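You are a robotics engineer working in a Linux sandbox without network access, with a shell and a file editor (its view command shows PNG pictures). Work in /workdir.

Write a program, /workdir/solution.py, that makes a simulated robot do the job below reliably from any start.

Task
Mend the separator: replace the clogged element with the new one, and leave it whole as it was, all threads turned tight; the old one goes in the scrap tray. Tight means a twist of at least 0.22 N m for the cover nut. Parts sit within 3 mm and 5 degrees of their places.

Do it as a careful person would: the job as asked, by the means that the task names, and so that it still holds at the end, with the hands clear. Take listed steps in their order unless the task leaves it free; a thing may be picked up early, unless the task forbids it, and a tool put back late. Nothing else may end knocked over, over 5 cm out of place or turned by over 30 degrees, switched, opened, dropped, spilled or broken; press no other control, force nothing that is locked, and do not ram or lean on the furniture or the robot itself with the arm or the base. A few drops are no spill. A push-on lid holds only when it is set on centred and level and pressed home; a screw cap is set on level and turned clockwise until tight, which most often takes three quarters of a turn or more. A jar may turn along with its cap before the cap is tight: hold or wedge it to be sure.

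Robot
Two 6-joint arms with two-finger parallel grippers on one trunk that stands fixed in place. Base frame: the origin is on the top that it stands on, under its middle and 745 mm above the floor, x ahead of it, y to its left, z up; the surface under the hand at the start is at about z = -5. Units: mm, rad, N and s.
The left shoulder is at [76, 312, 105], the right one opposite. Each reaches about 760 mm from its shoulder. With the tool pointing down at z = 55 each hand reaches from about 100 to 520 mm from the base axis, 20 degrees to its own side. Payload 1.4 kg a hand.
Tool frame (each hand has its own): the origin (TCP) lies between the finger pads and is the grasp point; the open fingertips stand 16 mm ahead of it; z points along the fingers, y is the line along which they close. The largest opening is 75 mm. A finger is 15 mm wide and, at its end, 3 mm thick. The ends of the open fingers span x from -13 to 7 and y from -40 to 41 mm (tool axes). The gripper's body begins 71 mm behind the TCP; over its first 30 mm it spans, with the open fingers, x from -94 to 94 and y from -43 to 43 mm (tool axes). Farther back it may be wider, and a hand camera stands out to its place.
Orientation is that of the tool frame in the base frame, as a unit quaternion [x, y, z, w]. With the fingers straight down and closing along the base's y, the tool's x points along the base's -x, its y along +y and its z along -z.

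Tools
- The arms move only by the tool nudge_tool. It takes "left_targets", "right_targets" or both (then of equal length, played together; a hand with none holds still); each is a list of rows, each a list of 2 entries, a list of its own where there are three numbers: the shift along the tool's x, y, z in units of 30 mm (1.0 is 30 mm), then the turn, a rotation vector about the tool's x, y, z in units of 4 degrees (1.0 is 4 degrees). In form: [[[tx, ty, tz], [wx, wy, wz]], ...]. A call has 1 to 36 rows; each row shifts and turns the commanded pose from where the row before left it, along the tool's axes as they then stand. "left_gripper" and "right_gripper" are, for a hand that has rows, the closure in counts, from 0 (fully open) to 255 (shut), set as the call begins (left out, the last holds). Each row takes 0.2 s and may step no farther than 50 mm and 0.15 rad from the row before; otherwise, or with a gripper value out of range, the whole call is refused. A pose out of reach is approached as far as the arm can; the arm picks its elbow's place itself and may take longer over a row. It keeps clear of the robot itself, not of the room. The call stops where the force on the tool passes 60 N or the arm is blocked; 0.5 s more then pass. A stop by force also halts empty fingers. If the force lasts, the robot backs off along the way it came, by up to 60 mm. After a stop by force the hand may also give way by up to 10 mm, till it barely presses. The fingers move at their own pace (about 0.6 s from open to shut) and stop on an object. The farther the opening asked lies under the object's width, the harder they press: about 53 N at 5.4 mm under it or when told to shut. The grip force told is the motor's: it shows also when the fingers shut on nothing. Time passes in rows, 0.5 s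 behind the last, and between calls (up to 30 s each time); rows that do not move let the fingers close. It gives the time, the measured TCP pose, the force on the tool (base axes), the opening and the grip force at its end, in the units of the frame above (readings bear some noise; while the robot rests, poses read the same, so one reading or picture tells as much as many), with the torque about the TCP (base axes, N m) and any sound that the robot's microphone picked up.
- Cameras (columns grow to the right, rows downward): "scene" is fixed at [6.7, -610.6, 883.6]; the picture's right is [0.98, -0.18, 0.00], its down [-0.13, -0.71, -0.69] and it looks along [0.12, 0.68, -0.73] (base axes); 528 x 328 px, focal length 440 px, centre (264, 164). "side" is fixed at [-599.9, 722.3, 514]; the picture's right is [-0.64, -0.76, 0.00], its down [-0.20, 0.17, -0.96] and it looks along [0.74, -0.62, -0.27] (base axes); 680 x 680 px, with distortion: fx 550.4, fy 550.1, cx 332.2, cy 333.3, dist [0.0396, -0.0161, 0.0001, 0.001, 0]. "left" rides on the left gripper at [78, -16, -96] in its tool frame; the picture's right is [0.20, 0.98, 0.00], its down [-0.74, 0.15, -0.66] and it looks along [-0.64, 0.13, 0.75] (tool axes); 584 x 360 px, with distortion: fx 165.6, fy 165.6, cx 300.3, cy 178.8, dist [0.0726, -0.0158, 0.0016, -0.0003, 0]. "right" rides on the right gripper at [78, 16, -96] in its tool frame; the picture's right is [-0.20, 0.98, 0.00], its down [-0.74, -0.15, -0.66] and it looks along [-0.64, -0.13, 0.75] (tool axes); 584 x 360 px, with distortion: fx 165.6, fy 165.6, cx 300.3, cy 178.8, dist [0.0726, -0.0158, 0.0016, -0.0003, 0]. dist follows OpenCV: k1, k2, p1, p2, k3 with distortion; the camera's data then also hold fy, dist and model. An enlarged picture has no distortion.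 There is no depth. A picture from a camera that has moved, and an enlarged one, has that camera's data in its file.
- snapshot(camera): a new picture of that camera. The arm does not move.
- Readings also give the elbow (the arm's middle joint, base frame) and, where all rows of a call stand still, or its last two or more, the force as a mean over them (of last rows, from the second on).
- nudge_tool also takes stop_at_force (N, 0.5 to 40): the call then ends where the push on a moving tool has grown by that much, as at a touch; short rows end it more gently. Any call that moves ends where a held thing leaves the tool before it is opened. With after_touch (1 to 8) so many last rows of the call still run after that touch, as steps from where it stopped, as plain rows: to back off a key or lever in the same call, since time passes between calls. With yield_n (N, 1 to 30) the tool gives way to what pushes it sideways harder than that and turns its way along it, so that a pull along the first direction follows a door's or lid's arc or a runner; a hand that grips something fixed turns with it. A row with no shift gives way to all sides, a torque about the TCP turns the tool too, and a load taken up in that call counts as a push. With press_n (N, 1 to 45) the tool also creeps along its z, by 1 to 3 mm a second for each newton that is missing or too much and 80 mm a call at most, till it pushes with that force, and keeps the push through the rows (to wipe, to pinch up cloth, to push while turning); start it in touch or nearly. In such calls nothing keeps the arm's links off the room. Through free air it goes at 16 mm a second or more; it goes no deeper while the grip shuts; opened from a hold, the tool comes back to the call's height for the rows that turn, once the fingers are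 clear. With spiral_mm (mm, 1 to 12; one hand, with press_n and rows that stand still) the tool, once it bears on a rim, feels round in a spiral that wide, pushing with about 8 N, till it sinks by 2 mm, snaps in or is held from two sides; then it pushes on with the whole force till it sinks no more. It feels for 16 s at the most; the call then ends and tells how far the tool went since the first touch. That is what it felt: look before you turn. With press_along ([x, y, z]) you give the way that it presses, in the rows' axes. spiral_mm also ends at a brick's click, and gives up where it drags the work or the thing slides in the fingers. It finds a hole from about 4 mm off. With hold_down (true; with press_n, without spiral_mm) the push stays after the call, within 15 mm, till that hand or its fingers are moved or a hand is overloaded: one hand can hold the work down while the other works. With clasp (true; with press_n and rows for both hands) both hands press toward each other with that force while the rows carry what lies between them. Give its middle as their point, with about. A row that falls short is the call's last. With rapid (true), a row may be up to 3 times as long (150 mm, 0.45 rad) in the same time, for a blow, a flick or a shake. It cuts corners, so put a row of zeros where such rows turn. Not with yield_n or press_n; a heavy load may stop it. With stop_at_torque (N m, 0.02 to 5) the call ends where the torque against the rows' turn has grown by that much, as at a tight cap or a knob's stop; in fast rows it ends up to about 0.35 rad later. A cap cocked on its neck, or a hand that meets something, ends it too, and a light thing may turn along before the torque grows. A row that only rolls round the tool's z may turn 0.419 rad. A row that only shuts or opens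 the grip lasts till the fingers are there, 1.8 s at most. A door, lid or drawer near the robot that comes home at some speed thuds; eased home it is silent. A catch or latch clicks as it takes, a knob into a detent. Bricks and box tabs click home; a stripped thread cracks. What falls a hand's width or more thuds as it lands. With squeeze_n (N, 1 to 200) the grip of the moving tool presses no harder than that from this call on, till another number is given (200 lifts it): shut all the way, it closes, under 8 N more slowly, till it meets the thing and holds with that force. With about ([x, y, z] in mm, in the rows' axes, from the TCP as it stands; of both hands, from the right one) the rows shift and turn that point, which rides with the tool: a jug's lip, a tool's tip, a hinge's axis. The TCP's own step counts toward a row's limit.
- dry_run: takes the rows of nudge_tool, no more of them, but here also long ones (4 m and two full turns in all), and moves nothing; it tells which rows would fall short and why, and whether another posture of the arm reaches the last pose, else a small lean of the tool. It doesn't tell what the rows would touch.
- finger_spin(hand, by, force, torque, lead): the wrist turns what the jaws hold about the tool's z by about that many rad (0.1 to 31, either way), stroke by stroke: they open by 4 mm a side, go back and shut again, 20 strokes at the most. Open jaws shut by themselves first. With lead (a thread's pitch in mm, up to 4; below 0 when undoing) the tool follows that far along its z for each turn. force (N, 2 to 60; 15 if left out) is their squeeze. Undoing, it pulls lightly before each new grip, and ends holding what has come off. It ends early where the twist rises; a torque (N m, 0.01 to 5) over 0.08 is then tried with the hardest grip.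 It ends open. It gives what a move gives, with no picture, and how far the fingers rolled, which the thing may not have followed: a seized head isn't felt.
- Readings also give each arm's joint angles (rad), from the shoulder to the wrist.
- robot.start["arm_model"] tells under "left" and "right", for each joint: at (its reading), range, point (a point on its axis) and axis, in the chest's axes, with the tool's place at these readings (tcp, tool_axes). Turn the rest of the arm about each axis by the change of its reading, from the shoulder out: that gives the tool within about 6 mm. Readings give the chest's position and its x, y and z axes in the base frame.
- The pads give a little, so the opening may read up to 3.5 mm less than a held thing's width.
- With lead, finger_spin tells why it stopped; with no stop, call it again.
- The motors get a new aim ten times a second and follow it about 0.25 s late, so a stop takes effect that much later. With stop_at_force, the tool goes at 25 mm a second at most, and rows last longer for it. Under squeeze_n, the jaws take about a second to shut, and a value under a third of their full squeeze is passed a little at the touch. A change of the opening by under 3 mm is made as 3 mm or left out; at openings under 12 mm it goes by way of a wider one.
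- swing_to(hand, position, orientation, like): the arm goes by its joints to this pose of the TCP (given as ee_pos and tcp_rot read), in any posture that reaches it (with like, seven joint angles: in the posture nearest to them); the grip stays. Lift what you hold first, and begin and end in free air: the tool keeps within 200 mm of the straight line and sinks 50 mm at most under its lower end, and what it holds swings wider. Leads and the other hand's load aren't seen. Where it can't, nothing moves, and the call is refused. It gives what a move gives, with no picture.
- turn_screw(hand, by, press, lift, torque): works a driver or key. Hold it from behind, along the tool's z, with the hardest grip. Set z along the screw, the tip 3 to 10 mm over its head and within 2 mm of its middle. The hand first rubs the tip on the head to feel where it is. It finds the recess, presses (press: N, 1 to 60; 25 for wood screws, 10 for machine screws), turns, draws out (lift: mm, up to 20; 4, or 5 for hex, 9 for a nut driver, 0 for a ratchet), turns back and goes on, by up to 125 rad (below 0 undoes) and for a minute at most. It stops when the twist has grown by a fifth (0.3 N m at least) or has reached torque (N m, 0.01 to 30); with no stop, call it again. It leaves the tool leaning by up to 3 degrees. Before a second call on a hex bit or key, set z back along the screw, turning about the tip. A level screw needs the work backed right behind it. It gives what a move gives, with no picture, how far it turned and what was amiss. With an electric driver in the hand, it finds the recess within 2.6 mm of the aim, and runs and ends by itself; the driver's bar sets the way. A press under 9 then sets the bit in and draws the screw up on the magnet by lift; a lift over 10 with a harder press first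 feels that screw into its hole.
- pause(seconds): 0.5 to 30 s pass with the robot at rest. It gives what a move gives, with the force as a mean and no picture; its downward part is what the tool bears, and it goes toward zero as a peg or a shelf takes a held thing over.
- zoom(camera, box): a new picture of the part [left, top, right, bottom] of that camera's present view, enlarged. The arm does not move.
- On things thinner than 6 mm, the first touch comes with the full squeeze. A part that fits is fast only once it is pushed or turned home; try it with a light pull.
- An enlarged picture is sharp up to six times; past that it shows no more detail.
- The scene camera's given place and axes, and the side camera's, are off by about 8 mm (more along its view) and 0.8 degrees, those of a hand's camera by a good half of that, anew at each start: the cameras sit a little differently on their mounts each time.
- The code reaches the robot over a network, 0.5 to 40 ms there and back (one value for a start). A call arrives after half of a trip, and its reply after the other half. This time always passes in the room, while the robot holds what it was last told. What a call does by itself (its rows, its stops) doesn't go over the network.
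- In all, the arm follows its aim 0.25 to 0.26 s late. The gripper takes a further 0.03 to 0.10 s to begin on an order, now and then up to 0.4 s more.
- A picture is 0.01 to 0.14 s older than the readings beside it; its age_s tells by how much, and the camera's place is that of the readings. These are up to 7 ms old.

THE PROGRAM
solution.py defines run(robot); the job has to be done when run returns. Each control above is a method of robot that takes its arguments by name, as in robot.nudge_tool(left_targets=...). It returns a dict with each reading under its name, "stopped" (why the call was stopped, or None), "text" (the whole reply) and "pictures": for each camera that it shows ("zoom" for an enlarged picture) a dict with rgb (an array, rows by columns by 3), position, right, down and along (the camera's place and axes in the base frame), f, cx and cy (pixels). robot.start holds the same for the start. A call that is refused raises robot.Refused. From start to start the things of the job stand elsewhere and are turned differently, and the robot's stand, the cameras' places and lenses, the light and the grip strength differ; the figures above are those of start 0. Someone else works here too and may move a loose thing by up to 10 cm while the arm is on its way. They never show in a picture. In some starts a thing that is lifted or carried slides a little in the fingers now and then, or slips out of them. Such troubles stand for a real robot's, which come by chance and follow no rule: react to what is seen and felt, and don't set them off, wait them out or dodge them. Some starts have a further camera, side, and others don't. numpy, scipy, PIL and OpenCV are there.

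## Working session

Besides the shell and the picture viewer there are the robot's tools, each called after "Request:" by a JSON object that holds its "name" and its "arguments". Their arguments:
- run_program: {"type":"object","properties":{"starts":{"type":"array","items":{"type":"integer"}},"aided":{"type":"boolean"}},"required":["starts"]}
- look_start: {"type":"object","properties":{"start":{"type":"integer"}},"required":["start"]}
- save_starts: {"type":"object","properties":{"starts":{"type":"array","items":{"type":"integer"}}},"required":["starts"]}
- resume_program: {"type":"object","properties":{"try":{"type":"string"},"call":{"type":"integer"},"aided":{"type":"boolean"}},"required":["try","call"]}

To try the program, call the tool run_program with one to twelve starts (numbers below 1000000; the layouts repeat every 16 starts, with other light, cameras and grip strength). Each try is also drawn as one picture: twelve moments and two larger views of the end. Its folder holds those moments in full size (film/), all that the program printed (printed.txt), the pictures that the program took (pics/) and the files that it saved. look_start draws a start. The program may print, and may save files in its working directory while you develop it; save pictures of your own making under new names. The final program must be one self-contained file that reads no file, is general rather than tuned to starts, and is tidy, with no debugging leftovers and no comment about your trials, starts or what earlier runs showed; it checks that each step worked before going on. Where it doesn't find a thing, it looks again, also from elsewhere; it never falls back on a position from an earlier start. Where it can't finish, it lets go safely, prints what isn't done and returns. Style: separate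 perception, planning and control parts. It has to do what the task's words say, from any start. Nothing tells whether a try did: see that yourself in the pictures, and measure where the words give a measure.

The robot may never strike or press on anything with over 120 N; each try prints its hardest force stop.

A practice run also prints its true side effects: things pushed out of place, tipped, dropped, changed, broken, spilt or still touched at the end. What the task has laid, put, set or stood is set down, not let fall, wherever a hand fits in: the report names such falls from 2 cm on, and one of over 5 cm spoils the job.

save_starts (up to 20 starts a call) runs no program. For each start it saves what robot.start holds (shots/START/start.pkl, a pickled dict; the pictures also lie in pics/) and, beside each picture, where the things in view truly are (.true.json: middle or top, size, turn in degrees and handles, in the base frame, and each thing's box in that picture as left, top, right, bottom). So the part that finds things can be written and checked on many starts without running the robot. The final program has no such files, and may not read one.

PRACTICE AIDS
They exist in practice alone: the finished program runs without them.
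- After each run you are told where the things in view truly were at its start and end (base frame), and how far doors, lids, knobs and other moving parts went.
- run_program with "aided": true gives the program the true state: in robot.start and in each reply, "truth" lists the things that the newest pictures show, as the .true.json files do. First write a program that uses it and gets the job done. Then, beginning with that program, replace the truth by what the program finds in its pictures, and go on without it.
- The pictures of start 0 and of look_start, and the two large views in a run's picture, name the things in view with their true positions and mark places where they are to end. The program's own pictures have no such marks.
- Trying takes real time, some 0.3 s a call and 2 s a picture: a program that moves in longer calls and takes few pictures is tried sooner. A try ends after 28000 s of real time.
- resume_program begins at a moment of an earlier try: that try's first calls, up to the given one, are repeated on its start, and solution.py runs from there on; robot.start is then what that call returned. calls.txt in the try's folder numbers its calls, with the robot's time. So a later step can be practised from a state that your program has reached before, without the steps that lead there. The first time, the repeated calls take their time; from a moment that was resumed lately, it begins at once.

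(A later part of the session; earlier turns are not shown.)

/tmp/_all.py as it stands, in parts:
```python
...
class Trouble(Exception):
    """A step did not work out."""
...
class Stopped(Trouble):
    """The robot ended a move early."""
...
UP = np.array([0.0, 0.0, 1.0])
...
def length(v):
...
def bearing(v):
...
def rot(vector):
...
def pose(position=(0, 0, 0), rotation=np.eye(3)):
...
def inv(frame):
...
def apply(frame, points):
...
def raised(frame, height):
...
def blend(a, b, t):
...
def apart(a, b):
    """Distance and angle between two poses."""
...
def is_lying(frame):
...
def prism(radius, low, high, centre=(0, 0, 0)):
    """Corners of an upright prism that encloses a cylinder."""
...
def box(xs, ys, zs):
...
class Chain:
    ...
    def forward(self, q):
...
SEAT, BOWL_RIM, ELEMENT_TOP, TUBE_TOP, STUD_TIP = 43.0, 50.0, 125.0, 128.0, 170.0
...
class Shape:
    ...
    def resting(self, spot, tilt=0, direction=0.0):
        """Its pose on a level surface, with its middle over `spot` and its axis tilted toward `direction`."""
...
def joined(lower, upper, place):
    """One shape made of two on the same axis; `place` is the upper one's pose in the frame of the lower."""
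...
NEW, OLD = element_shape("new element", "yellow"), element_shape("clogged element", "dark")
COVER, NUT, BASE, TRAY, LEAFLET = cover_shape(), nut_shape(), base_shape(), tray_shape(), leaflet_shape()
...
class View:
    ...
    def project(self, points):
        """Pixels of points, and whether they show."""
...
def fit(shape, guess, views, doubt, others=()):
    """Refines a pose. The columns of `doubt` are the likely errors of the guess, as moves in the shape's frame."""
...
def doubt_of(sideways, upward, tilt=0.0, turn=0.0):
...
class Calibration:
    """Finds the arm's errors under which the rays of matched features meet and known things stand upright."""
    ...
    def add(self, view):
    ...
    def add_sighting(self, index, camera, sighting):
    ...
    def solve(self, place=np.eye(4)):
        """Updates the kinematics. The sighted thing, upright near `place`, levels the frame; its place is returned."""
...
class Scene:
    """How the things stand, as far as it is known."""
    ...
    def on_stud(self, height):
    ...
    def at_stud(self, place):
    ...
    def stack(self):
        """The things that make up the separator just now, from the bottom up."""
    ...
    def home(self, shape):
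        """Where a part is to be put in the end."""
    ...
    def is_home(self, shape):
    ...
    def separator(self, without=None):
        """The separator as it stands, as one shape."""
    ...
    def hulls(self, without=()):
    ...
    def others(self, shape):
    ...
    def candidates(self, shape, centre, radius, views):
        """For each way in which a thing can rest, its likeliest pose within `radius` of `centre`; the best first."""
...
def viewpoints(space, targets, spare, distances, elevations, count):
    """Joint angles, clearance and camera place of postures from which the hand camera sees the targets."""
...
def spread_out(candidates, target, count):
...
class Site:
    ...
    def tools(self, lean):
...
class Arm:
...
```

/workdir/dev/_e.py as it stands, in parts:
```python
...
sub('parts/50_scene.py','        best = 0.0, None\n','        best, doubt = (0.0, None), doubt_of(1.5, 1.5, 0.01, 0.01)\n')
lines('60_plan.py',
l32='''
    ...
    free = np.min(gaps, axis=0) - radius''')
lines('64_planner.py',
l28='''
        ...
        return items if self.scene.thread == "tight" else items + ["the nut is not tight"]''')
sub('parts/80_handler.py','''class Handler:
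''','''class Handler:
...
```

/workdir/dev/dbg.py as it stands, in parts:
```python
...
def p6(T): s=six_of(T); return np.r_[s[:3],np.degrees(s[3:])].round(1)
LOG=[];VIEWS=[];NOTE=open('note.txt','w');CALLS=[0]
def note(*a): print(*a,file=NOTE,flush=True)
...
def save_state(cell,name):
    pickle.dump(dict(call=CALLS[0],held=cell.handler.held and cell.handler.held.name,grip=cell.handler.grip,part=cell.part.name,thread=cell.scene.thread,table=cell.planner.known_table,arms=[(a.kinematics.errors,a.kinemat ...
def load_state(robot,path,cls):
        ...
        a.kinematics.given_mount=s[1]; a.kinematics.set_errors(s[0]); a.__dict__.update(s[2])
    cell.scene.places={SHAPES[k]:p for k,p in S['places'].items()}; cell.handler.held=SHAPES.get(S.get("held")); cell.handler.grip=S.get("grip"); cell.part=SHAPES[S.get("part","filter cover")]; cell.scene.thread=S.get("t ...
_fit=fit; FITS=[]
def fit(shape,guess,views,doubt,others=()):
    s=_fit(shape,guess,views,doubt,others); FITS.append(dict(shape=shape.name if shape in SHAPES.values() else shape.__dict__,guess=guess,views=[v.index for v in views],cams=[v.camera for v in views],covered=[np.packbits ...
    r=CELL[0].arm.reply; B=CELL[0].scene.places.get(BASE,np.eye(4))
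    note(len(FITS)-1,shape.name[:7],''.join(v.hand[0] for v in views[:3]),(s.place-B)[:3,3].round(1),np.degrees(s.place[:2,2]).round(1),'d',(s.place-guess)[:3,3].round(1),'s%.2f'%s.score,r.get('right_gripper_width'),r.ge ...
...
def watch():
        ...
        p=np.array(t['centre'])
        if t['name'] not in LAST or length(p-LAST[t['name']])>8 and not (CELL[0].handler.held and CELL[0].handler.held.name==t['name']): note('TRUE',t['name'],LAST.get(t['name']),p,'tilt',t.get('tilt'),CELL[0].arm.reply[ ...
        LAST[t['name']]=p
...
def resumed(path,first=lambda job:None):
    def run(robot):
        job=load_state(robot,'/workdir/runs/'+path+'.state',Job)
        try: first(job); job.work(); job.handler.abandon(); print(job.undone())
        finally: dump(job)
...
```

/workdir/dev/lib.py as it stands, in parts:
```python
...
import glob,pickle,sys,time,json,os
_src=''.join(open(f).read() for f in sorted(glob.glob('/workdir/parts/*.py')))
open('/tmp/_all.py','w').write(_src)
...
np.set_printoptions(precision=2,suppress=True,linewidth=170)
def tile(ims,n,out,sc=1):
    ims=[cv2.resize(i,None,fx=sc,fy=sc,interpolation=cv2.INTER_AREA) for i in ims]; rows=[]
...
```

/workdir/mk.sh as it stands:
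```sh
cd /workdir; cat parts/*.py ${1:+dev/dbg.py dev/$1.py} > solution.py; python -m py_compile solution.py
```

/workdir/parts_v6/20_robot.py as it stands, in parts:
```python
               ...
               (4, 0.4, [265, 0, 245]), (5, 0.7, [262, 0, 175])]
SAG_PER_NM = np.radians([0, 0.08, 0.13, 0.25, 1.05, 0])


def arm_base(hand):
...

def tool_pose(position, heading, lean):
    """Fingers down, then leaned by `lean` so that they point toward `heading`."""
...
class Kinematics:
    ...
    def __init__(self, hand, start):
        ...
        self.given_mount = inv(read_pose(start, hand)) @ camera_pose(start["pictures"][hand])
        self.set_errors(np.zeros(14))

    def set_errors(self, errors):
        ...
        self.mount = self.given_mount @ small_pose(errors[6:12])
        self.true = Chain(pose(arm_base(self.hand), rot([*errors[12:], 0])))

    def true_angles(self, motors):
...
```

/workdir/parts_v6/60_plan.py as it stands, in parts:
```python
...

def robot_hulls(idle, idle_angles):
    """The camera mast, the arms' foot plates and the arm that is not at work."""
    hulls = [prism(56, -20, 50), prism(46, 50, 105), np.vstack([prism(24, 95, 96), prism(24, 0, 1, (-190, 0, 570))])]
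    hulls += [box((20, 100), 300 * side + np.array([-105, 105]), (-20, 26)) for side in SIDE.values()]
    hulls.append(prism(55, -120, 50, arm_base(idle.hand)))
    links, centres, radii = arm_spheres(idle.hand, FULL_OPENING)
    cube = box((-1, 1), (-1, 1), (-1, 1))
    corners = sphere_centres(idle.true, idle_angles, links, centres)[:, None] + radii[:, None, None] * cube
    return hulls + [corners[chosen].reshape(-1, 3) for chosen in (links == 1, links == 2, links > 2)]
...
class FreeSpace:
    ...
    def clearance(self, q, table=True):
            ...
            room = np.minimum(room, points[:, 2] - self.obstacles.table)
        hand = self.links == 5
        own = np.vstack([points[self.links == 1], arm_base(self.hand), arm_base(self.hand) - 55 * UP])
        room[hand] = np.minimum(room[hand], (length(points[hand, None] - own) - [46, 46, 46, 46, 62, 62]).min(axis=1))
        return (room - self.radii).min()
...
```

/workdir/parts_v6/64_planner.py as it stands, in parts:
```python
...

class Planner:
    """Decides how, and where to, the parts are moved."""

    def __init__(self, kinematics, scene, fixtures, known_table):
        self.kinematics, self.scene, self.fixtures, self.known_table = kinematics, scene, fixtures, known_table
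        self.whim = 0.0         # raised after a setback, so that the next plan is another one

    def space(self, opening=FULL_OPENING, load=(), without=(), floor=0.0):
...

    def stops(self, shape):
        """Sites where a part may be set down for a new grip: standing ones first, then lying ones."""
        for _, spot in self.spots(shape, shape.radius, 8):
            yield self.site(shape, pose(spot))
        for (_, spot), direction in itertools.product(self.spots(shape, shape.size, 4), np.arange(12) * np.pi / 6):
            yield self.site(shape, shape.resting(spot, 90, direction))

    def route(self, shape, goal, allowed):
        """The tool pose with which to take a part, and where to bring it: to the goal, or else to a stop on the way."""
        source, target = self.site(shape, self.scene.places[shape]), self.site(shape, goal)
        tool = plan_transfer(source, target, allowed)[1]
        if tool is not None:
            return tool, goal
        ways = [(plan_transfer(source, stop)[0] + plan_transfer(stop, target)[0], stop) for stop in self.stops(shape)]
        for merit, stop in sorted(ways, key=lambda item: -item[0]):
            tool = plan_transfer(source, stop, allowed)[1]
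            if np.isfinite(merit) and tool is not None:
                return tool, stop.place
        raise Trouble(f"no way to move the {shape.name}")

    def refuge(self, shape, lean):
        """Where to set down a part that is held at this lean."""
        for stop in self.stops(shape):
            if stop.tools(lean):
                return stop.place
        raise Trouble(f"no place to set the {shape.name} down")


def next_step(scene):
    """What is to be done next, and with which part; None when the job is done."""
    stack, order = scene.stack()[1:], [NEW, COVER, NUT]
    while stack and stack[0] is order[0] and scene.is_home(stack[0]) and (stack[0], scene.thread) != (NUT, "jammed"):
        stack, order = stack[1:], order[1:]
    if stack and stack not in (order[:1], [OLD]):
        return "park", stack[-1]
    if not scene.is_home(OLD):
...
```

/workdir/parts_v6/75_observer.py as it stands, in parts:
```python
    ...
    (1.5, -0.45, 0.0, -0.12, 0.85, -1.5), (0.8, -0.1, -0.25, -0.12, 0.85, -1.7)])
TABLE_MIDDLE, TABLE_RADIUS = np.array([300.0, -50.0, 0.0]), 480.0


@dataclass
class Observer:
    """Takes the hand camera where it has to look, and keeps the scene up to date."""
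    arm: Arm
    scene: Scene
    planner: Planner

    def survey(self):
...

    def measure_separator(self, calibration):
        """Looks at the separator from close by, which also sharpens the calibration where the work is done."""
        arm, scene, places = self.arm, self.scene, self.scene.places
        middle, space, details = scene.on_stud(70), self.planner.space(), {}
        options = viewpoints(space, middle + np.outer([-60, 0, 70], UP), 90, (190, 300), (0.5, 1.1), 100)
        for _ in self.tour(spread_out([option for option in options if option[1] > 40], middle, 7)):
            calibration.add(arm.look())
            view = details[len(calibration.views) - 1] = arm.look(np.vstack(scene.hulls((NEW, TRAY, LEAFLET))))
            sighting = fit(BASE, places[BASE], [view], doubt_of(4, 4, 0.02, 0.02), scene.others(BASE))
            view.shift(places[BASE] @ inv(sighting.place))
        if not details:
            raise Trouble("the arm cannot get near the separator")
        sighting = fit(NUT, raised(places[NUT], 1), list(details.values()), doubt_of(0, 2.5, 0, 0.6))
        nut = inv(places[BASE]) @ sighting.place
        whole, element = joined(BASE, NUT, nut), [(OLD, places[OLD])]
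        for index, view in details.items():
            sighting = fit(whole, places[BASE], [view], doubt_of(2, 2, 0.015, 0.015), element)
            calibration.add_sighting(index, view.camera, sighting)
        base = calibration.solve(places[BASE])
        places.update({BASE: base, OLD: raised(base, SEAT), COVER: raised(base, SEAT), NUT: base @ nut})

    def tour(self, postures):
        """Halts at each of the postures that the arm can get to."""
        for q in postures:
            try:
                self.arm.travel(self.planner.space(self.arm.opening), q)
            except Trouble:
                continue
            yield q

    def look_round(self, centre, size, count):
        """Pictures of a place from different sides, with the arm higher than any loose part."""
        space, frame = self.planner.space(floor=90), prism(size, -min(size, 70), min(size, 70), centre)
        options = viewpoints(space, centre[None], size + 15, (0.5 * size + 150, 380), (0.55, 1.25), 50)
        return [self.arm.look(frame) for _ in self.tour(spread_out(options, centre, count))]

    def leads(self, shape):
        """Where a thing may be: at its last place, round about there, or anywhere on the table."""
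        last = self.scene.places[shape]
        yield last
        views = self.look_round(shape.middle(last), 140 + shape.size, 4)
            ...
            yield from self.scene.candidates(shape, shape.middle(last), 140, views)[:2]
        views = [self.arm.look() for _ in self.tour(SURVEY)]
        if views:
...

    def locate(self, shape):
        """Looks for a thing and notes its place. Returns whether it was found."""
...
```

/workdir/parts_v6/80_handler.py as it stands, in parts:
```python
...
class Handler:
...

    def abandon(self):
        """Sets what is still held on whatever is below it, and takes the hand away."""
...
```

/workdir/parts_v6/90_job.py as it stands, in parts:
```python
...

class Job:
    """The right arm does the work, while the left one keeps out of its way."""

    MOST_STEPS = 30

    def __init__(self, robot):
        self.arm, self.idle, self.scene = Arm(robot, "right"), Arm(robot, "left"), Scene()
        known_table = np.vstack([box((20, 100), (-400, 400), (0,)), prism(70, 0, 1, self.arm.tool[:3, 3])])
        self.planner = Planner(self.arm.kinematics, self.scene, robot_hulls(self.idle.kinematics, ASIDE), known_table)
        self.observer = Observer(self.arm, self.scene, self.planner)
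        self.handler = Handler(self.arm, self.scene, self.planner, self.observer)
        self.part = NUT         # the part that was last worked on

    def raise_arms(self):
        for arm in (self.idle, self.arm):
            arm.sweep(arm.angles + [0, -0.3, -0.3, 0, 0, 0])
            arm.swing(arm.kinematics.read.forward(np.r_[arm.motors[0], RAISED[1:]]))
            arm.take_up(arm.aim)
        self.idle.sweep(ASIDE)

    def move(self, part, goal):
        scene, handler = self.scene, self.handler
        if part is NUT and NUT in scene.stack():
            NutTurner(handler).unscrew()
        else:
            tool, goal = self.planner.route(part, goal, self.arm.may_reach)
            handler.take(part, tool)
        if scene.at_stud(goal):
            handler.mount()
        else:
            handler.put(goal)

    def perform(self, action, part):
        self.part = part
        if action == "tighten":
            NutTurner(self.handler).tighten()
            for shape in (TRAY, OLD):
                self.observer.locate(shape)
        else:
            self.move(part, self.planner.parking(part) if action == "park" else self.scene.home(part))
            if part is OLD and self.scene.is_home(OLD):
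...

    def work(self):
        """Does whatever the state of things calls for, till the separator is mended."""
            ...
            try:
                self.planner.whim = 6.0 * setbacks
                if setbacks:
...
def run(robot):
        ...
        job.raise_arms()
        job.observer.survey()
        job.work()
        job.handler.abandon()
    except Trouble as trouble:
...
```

View /workdir/v/b.png

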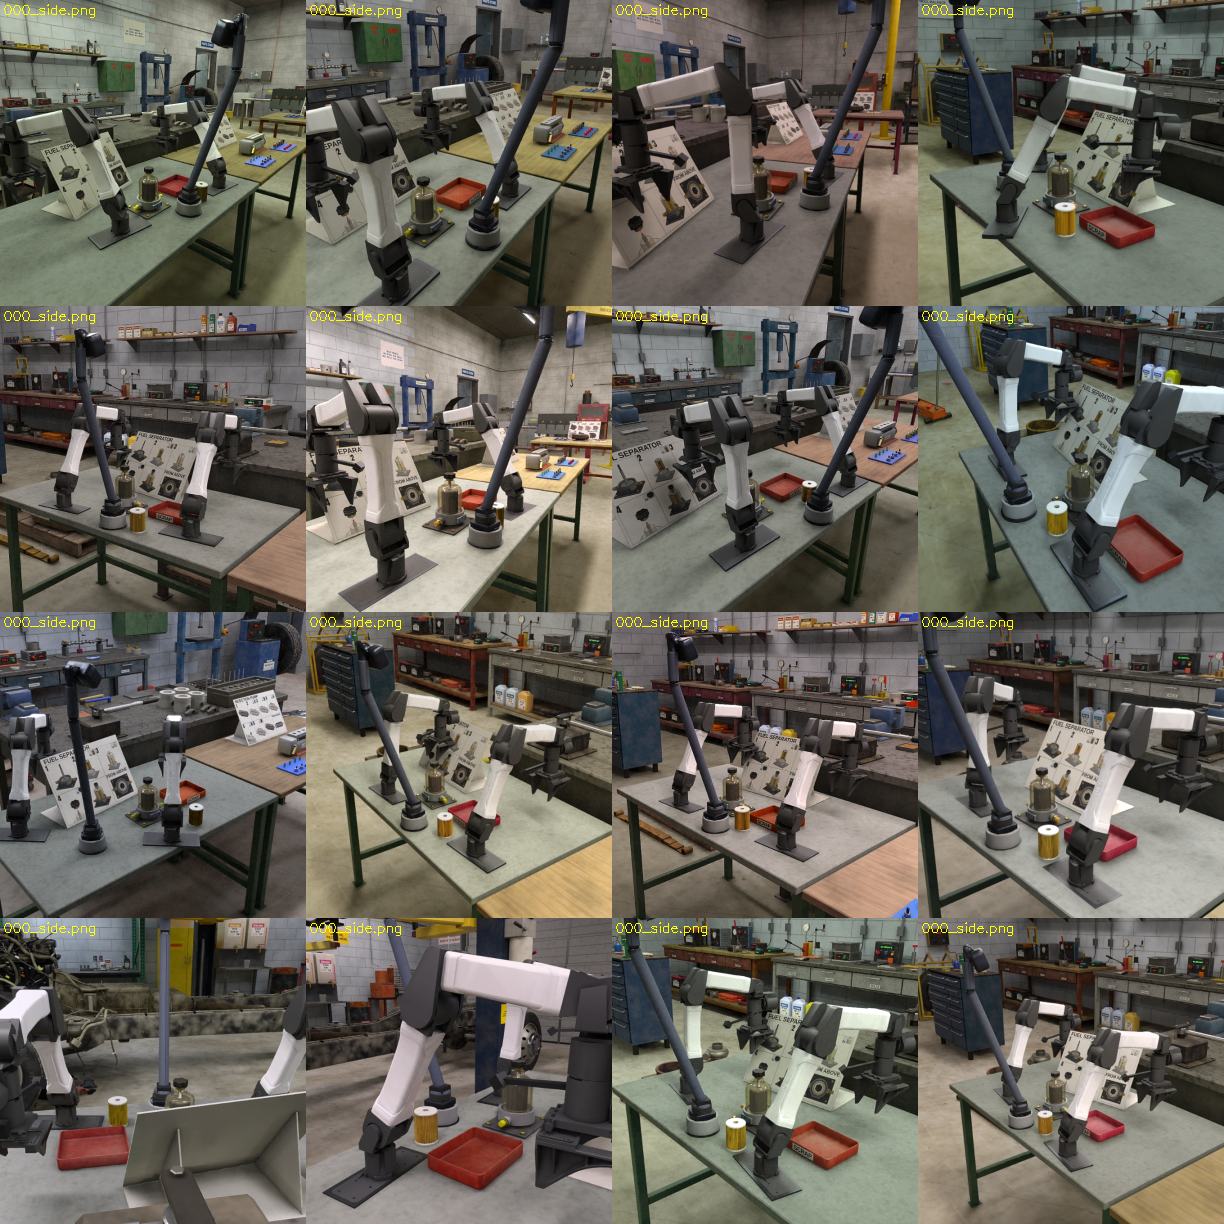

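```bash
cd /workdir && cat dev/ed.py && cat > /tmp/e1.py <<'E'
import sys; sys.path.insert(0,'/workdir/dev')
def sub(f,a,b):
    p='/workdir/parts/'+f; s=open(p).read(); assert s.count(a)==1,(f,a,s.count(a)); open(p,'w').write(s.replace(a,b))
sub('20_robot.py','''SAG_PER_NM = np.radians([0, 0.08, 0.13, 0.25, 1.05, 0])
''','''SAG_PER_NM = np.radians([0, 0.08, 0.13, 0.25, 1.05, 0])
ASIDE = np.array([-1.0, -0.15, -0.3, -0.2, 0.0, 0.0])      # the posture in which an arm is out of the other's way
''')
sub('20_robot.py','''def tool_pose(position''','''def sided(hand, q):
    """Joint angles that are given for the right arm, mirrored if they are meant for the left one."""
    return q * np.where([1, 0, 0, 0, 1, 1], -SIDE[hand], 1)


def tool_pose(position''')
sub('20_robot.py','''        self.set_errors(np.zeros(14))
''','''        self.stand = np.eye(4)
        self.set_errors(np.zeros(14))
''')
sub('20_robot.py','''        self.true = Chain(pose(arm_base(self.hand), rot([*errors[12:], 0])))
''','''        self.true = Chain(self.stand @ pose(arm_base(self.hand), rot([*errors[12:], 0])))

    def shift(self, correction):
        """Corrects where the robot stands."""
        self.stand = correction @ self.stand
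        self.set_errors(self.errors)
''')
sub('60_plan.py','''def robot_hulls(idle, idle_angles):
    """The camera mast, the arms' foot plates and the arm that is not at work."""''','''def robot_hulls(stand, idle):
    """The camera mast, the arms' foot plates and the arm that stands aside."""''')
sub('60_plan.py','''    hulls.append(prism(55, -120, 50, arm_base(idle.hand)))
''','''    hulls = [apply(stand, hull) for hull in hulls + [prism(55, -120, 50, arm_base(idle.hand))]]
''')
sub('60_plan.py','idle.true, idle_angles, links','idle.true, sided(idle.hand, ASIDE), links')
sub('60_plan.py','''        hand = self.links == 5
        own = np.vstack([points[self.links == 1], arm_base(self.hand), arm_base(self.hand) - 55 * UP])
''','''        hand, shoulder = self.links == 5, self.kinematics.true.base[:3, 3]
        own = np.vstack([points[self.links == 1], shoulder, shoulder - 55 * UP])
''')
sub('64_planner.py','''    """Decides how, and where to, the parts are moved."""

    def __init__(self, kinematics, scene, fixtures, known_table):
        self.kinematics, self.scene, self.fixtures, self.known_table = kinematics, scene, fixtures, known_table
        self.whim = 0.0         # raised after a setback, so that the next plan is another one
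''','''    """Decides how, and where to, one arm moves the parts."""

    def __init__(self, kinematics, idle, scene, known_table):
        self.kinematics, self.idle, self.scene, self.known_table = kinematics, idle, scene, known_table
        self.whim = 0.0         # raised after a setback, so that the next plan is another one

    @property
    def fixtures(self):
        return robot_hulls(self.kinematics.stand, self.idle)
''')
s=open('/workdir/parts/64_planner.py').read()
a=s.index('    def stops('); b=s.index('def next_step')
s=s[:a]+'''    def stops(self, shape):
        """Where a part may be set down for a new grip: standing poses first, then lying ones."""
        spots, directions = self.spots(shape, shape.size, 4), np.arange(12) * np.pi / 6
        lying = [shape.resting(spot, 90, direction) for _, spot in spots for direction in directions]
        return [pose(spot) for _, spot in self.spots(shape, shape.radius, 8)] + lying

    def route(self, shape, goal, allowed):
        """The tool pose with which to take a part and where to bring it, to the goal or a stop on the way; or None."""
        tool = plan_transfer(self.site(shape, self.scene.places[shape]), self.site(shape, goal), allowed)[1]
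        return self.relay(shape, goal, allowed, self) if tool is None else (tool, goal)

    def relay(self, shape, goal, allowed, onward):
        """A route to a stop from which the planner `onward` can bring a part to the goal; or None."""
        source, target, ways = self.site(shape, self.scene.places[shape]), onward.site(shape, goal), []
        for place in self.stops(shape) + ([] if onward is self else onward.stops(shape)):
            stop = self.site(shape, place)
            merit = plan_transfer(source, stop)[0]
            if np.isfinite(merit):
                merit += plan_transfer(stop if onward is self else onward.site(shape, place), target)[0]
            ways.append((merit, stop))
        for merit, stop in sorted(ways, key=lambda item: -item[0]):
            tool = plan_transfer(source, stop, allowed)[1] if np.isfinite(merit) else None
            if tool is not None:
                return tool, stop.place
        return None

    def refuge(self, shape, lean):
        """Where to set down a part that is held at this lean."""
        for place in self.stops(shape):
            if self.site(shape, place).tools(lean):
                return place
        raise Trouble(f"no place to set the {shape.name} down")


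'''+s[b:]
open('/workdir/parts/64_planner.py','w').write(s)

s=open('/workdir/parts/75_observer.py').read()
a=s.index('    def measure_separator('); b=s.index('    def tour(')
s=s[:a]+'''    def measure_separator(self, calibration):
        """Finds how the nut sits, and sharpens the calibration where the work is done."""
        places, details = self.scene.places, self.close_looks(calibration)
        sighting = fit(NUT, raised(places[NUT], 1), list(details.values()), doubt_of(0, 2.5, 0, 0.6))
        nut = inv(places[BASE]) @ sighting.place
        base = self.level(calibration, details, joined(BASE, NUT, nut))
        places.update({BASE: base, OLD: raised(base, SEAT), COVER: raised(base, SEAT), NUT: base @ nut})

    def join_in(self):
        """Calibrates a second arm, and ties it to the scene by the separator."""
        arm, scene, calibration = self.arm, self.scene, Calibration(self.arm.kinematics)
        base = scene.places[BASE]
        for q in sided(arm.hand, SURVEY):
            arm.sweep(q)
            calibration.add(arm.look())
        calibration.solve()
        sighting = fit(scene.separator(), base, calibration.views, doubt_of(14, 6, 0, 0.025))
        if sighting.score < 0.15:
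            raise Trouble(f"the {arm.hand} arm does not see the separator")
        arm.kinematics.shift(base @ inv(sighting.place))
        arm.kinematics.shift(base @ inv(self.level(calibration, self.close_looks(calibration), BASE)))

    def close_looks(self, calibration):
        """Adds pictures from round the separator to the calibration. Returns their enlargements, by their index."""
        arm, scene, base = self.arm, self.scene, self.scene.places[BASE]
        middle, space, details = scene.on_stud(70), self.planner.space(), {}
        frame = np.vstack(scene.hulls(without=scene.places.keys() - scene.stack()))
        options = viewpoints(space, middle + np.outer([-60, 0, 70], UP), 90, (190, 300), (0.5, 1.1), 100)
        for _ in self.tour(spread_out([option for option in options if option[1] > 40], middle, 7)):
            calibration.add(arm.look())
            view = details[len(calibration.views) - 1] = arm.look(frame)
            view.shift(base @ inv(fit(BASE, base, [view], doubt_of(4, 4, 0.02, 0.02), scene.others(BASE)).place))
        if not details:
            raise Trouble("the arm cannot get near the separator")
        return details

    def level(self, calibration, details, separator):
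        """Levels the arm's frame by the separator in the close pictures. Returns the separator's pose in it."""
        places = self.scene.places
        elements = [(shape, places[shape]) for shape in (OLD, NEW)]
        for index, view in details.items():
            sighting = fit(separator, places[BASE], [view], doubt_of(2, 2, 0.015, 0.015), elements)
            calibration.add_sighting(index, view.camera, sighting)
        return calibration.solve(places[BASE])

'''+s[b:]
open('/workdir/parts/75_observer.py','w').write(s)
E
python /tmp/e1.py; cd dev; cat > t72.py <<'E'
from lib import *
k=Kinematics('right',pickle.load(open('/workdir/shots/0/start.pkl','rb')))
D=loadrun('023_start208'); V=D['views'][:14]
xs=np.arange(-100,701,100); ys=np.arange(400,-751,-100)
for x in xs[::-1]:
    print('%4d'%x,' '.join('%2d'%sum(v.project(np.array([[x,y,30.]]))[1][0] and length(v.eye-[x,y,30])<650 for v in V) for y in ys))
print('    ',ys//100)
E
python t72.py
```

```text
def sub(p,*pairs):
    p='/workdir/'+p; s=open(p).read()
    for a,b in zip(pairs[::2],pairs[1::2]):
        if isinstance(a,tuple): i=s.index(a[0]); j=s.index(a[1],i+1) if a[1] else len(s); s=s[:i]+b+s[j:]
        else:
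            assert a in s,a
            s=s.replace(a,b)
    open(p,'w').write(s)
 700  0  0  1  1  1  3  2  2  3  2  1  0
 600  0  1  2  3  6  7  5  4  4  3  2  1
 500  1  2  5  7  8  7  6  4  3  3  3  2
 400  2  4  5  7  6  5  4  4  2  1  2  1
 300  3  5  7  7  5  7  4  4  1  2  2  1
 200  3  5  7  8  6  3  4  4  2  2  1  1
 100  2  5  6  5  7  6  3  4  3  1  1  1
   0  2  4  4  5  5  2  4  2  2  0  0  0
-100  0  2  3  3  3  4  3  2  1  1  0  0
     [ 4  3  2  1  0 -1 -2 -3 -4 -5 -6 -7]
```

```bash
cd /workdir/dev && cat > /tmp/e2.py <<'E'
import sys; sys.path.insert(0,'/workdir/dev')
from ed import sub
sub('parts/75_observer.py',
'''TABLE_MIDDLE, TABLE_RADIUS = np.array([300.0, -50.0, 0.0]), 480.0
''','''TABLE_MIDDLE, TABLE_RADIUS = np.array([300.0, -50.0, 0.0]), 480.0
# Where the right arm seeks a lost part: postures, and the middle and radius of the area that they cover
SEARCHES = ((SURVEY, TABLE_MIDDLE, TABLE_RADIUS),
            (SURVEY[6::-1] - [0.95, 0, 0, 0, 0, 0], np.array([250.0, -520.0, 0.0]), 330.0))
''',
('        views = [self.arm.look() for _ in self.tour(SURVEY)]','    def locate('),
'''        hand = self.arm.hand
        for postures, middle, radius in SEARCHES:
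            views = [self.arm.look() for _ in self.tour(sided(hand, postures))]
            if views:
                yield from self.scene.candidates(shape, middle * [1, -SIDE[hand], 1], radius, views)[:3]

''')
sub('parts/80_handler.py','''    def abandon(self):''','''    def stand_aside(self):
        self.free_hand()
        self.arm.travel(self.planner.space(), sided(self.arm.hand, ASIDE))

    def abandon(self):''')
sub('parts/90_job.py',('ASIDE = np.array','    def work(self)'),'''

class Job:
    """The right arm does the work. The left one stands aside, unless it has to fetch a part that has got away."""

    MOST_STEPS = 30

    def __init__(self, robot):
        self.scene, arms, handlers = Scene(), [Arm(robot, "right"), Arm(robot, "left")], []
        known_table = np.vstack([box((20, 100), (-400, 400), (0,)), prism(70, 0, 1, arms[0].tool[:3, 3])])
        for arm, idle in (arms, arms[::-1]):
            planner = Planner(arm.kinematics, idle.kinematics, self.scene, known_table)
            handlers.append(Handler(arm, self.scene, planner, Observer(arm, self.scene, planner)))
        self.worker, self.helper = handlers
        self.active = self.worker
        self.helper_has_joined = False
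        self.part = NUT         # the part that was last worked on

    def raise_arms(self):
        for arm in (self.helper.arm, self.worker.arm):
            arm.sweep(arm.angles + [0, -0.3, -0.3, 0, 0, 0])
            arm.swing(arm.kinematics.read.forward(np.r_[arm.motors[0], RAISED[1:]]))
            arm.take_up(arm.aim)
        self.helper.arm.sweep(sided("left", ASIDE))

    def call_on(self, handler):
        """Makes room for one arm by having the other stand aside."""
        if handler is not self.active:
            self.active.stand_aside()
            self.active = handler
            handler.arm.resync()
        if handler is self.helper and not self.helper_has_joined:
            handler.observer.join_in()
            self.helper_has_joined = True

    def find(self, part):
        for handler in (self.worker, self.helper):
            self.call_on(handler)
            if handler.observer.locate(part):
                return self.call_on(self.worker)
        raise Trouble(f"the {part.name} is not to be found")

    def fetch(self, part, goal):
        """The left arm brings a part to where the right one can take it on to the goal."""
        helper = self.helper
        self.call_on(helper)
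        found = helper.observer.locate(part)
        route = found and helper.planner.relay(part, goal, helper.arm.may_reach, self.worker.planner)
        if not route:
            raise Trouble(f"no way to move the {part.name}")
        helper.take(part, route.tool)
        helper.put(route.end)
        self.find(part)

    def move(self, part, goal):
        scene, worker = self.scene, self.worker
        if part is NUT and NUT in scene.stack():
            NutTurner(worker).unscrew()
        else:
            route = worker.planner.route(part, goal, worker.arm.may_reach)
            if not route:
                return self.fetch(part, goal)
            worker.take(part, route.tool)
            goal = route.end
        if scene.at_stud(goal):
            worker.mount()
        else:
            worker.put(goal)

    def perform(self, action, part):
        self.part, worker = part, self.worker
        if action == "tighten":
            NutTurner(worker).tighten()
            for shape in (TRAY, OLD):
                worker.observer.locate(shape)
        else:
            self.move(part, worker.planner.parking(part) if action == "park" else self.scene.home(part))
            if part is OLD and self.scene.is_home(OLD):
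                worker.observer.check(TRAY)

    def recover(self):
        """Frees the hand, and looks afresh for the part in question and for all that stands loose."""
        self.active.free_hand()
        self.find(self.part)
        for shape in (NEW, OLD, COVER, NUT, TRAY):
            in_doubt = shape not in self.scene.stack() or (shape is COVER and self.scene.thread == "jammed")
            if in_doubt and shape is not self.part:
                self.worker.observer.locate(shape)

''',
'self.planner.whim = 6.0 * setbacks','self.worker.planner.whim = self.helper.planner.whim = 6.0 * setbacks',
'job.observer.survey()','job.worker.observer.survey()',
'job.handler.abandon()','job.active.abandon()')
sub('parts/64_planner.py','''class Planner:''','''@dataclass
class Route:
    tool: np.ndarray            # the tool pose with which a part is taken
    end: np.ndarray             # where it is brought


class Planner:''',
'''"""The tool pose with which to take a part and where to bring it, to the goal or a stop on the way; or None."""''','''"""A route for a part to the goal, or else to a stop on the way; None if there is neither."""''',
'if tool is None else (tool, goal)','if tool is None else Route(tool, goal)',
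'return tool, stop.place','return Route(tool, stop.place)',
'can bring a part to the goal; or None.','can bring a part to the goal; None if there is none.')
compat='''Job.arm=property(lambda j:j.worker.arm); Job.idle=property(lambda j:j.helper.arm); Job.handler=property(lambda j:j.worker); Job.planner=property(lambda j:j.worker.planner); Job.observer=property(lambda j:j.worker.observer)
'''
sub('dev/dbg.py','LOG=[];VIEWS',compat+'LOG=[];VIEWS',
"r=CELL[0].arm.reply; B","r=CELL[0].active.arm.reply; B",
"part=cell.part.name,","part=cell.part.name,stand=cell.idle.kinematics.stand,joined=cell.helper_has_joined,active=cell.active.arm.hand,",
"; return cell\n","; cell.helper.planner.known_table=cell.planner.known_table; cell.idle.kinematics.shift(S.get('stand',np.eye(4))); cell.helper_has_joined=S.get('joined',False); cell.active=cell.helper if S.get('active')=='left' else cell.worker; return cell\n",
"not (CELL[0].handler.held and CELL[0].handler.held.name","not (CELL[0].active.held and CELL[0].active.held.name",
"job.work(); job.handler.abandon()","job.work(); job.active.abandon()")
sub('dev/lib.py','def tile(',compat+'def tile(')
E
python /tmp/e2.py; cat > mock2.py <<'E'
"""recovery planning anywhere on the table, both arms: mock2.py MODE SEEDS [layouts]"""
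from mock import *
def trial(a):
    mode,n,seed=a; R,c,rng=make(n,seed); t=time.process_time(); out=[f'{n}/{seed}']; S=c.scene; M=MODES[mode]
    nudge=R.nudge_tool
    def nt(**o):
        r=nudge(**o)
        for h in SIDE:
            if o.get(h+'_gripper')==255: r[h+'_gripper_width']=R.r[h+'_gripper_width']=GRIPS[M[0]].width
        return r
    R.nudge_tool=nt
    for H in (c.worker,c.helper):
        H.observer.sight=lambda shape,guess,doubt,by_stud:guess.copy(); H.observer.locate=lambda shape:True; H.arm.look=lambda p=None:1; H.observer.join_in=lambda:None
        H.lower=lambda goal,guided=False,H=H:(H.arm.line(H.tool_for(goal)),True)[1]
        H.let_go=lambda g,H=H,f=H.let_go:(out.append('%s%d>%s%s'%(H.arm.hand[0],np.degrees(H.lean),g[:2,3].round(),'L'*int(is_lying(g)))),f(g))
    try:
        for part in (NUT,COVER): S.places[part]=c.planner.parking(part)
        for part in (OLD,NEW,COVER,NUT):
            if part is M[0]: break
            S.places[part]=S.home(part)
        S.places[M[0]]=blend(S.places[M[0]],pose(S.on_stud(0)),rng.uniform())
        p=displace(c,rng,M[0],M[1],(60,320)); m=M[0].middle(p); out.append('%s ax%d'%(m[:2].round(),np.degrees(bearing(p[:3,2]))))
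        for _ in range(4):
            if S.is_home(M[0]): break
            c.perform(*next_step(S))
        else: out.append('LOOP')
    except Trouble as e: out.append('TROUBLE '+str(e)[:22]+' '+'/'.join(f.name for f in traceback.extract_tb(e.__traceback__)[3:]))
    return ' '.join(out)+' cpu%.0f'%(time.process_time()-t)
if __name__=='__main__':
    from multiprocessing import Pool
    for r in Pool(2).imap(trial,[(sys.argv[1],n,int(s)) for s in sys.argv[2].split(',') for n in (map(int,sys.argv[3:]) if sys.argv[3:] else range(16))]): print(r,flush=True)
E
timeout 570 python mock2.py cover 1,2
```

```text
0/1 [290. 109.] ax114 r80>[131. 115.] cpu3
1/1 [185. 263.] ax37 l71>[275. 305.] r56>[191.  70.] cpu9
2/1 [ 326. -104.] ax138 r72>[ 236. -189.] cpu3
3/1 [180. 333.] ax-77 l72>[ 395. -325.] r56>[187. 115.] cpu12
4/1 [  49. -124.] ax-134 r80>[195.  96.] cpu3
5/1 [-13. 115.] ax-161 l64>[ 259. -340.] r56>[178.  58.] cpu9
6/1 [-72. 233.] ax-143 TROUBLE no free way for the ar put/carry/travel/path cpu8
7/1 [ 444. -407.] ax94 TROUBLE the filter cover catch mount cpu3
8/1 [182. 174.] ax143 TROUBLE no way to move the fil fetch cpu7
9/1 [315.  47.] ax121 r72>[179.  40.] cpu3
10/1 [ 438. -232.] ax22 l79>[455.   5.] r56>[148. 138.] cpu13
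11/1 [406. 257.] ax-17 TROUBLE no way to move the fil fetch cpu7
12/1 [258. 379.] ax-34 r63>[190.  77.] cpu3
13/1 [272. 292.] ax111 l56>[260. 140.] r56>[181. -23.] cpu17
14/1 [490.  15.] ax32 l88>[485.  20.] r56>[187. 185.] cpu15
15/1 [182. 139.] ax160 r72>[180. -67.] cpu4
0/2 [197. 264.] ax-64 r-47>[125. 102.] cpu3
1/2 [216. 337.] ax-140 r-72>[179.  65.] cpu3
2/2 [ 733. -105.] ax69 TROUBLE no way to move the fil fetch cpu7
3/2 [357. -14.] ax9 r88>[197. 114.] cpu4
4/2 [261. 283.] ax-164 r-71>[177. 100.] cpu3
5/2 [245. 417.] ax-99 r-31>[ 260. -340.] r56>[182.  60.] cpu5
6/2 [183. 213.] ax-75 r-63>[135.  30.] cpu4
7/2 [  63. -120.] ax25 TROUBLE the filter cover catch mount cpu3
8/2 [ 347. -103.] ax18 TROUBLE no way to move the fil fetch cpu6
9/2 [193. 391.] ax-80 r-39>[180.  32.] cpu4
10/2 [485.  58.] ax-76 r55>[146. 140.] cpu3
11/2 [465. 338.] ax31 TROUBLE no way to move the fil fetch cpu12
12/2 [357. 289.] ax125 r87>[206.  75.] cpu3
13/2 [262. 173.] ax-38 r87>[173. -15.] cpu4
14/2 [484. -89.] ax86 r71>[192. 183.] cpu3
15/2 [178. 168.] ax-107 r-71>[180. -73.] cpu4
```

```bash
cd /workdir/dev && cat > e14.py <<'E'
# sabotage: lets the cover go at a random row of a carry
RNG=[]; LEFT=[2]; ROWS=[None]; WHAT=[COVER]
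_carry,_follow=Handler.carry,Arm.follow
def carry(self,goal):
    if not RNG: RNG.append(np.random.default_rng(int(abs(sum(self.arm.robot.start['right_ee_pos']))*10)))
    ROWS[0]=int(RNG[0].integers(5,22)) if self.held in WHAT and LEFT[0] and self.arm.hand=='right' and not is_lying(self.place) else None
    try: return _carry(self,goal)
    finally: ROWS[0]=None
def follow(self,tools,**o):
    if ROWS[0] is None: return _follow(self,tools,**o)
    if ROWS[0]>=len(tools): ROWS[0]-=len(tools); return _follow(self,tools,**o)
    k=ROWS[0]; ROWS[0]=None; LEFT[0]-=1
    if k: _follow(self,tools[:k])
    _follow(self,tools[k:k+2],right_gripper=int(255*(1-(self.opening+5)/75))); self.shut(20); raise Stopped('SABOTAGE at %s'%self.tool[:3,3].round())
Handler.carry,Arm.follow=carry,follow
_next=next_step
def next_step(scene):
    s=_next(scene); return None if s and s[1] is NUT and scene.is_home(NEW) and s[0]!='park' else s
E
python - <<'E'
from ed import sub
sub('parts/64_planner.py','            merit = plan_transfer(source, stop)[0]\n','            merit = plan_transfer(source, stop)[0] - 0.04 * apart(source.place, place)[0]\n')
E
cd ..; sh mk.sh e14
```

```text
(no output)
```

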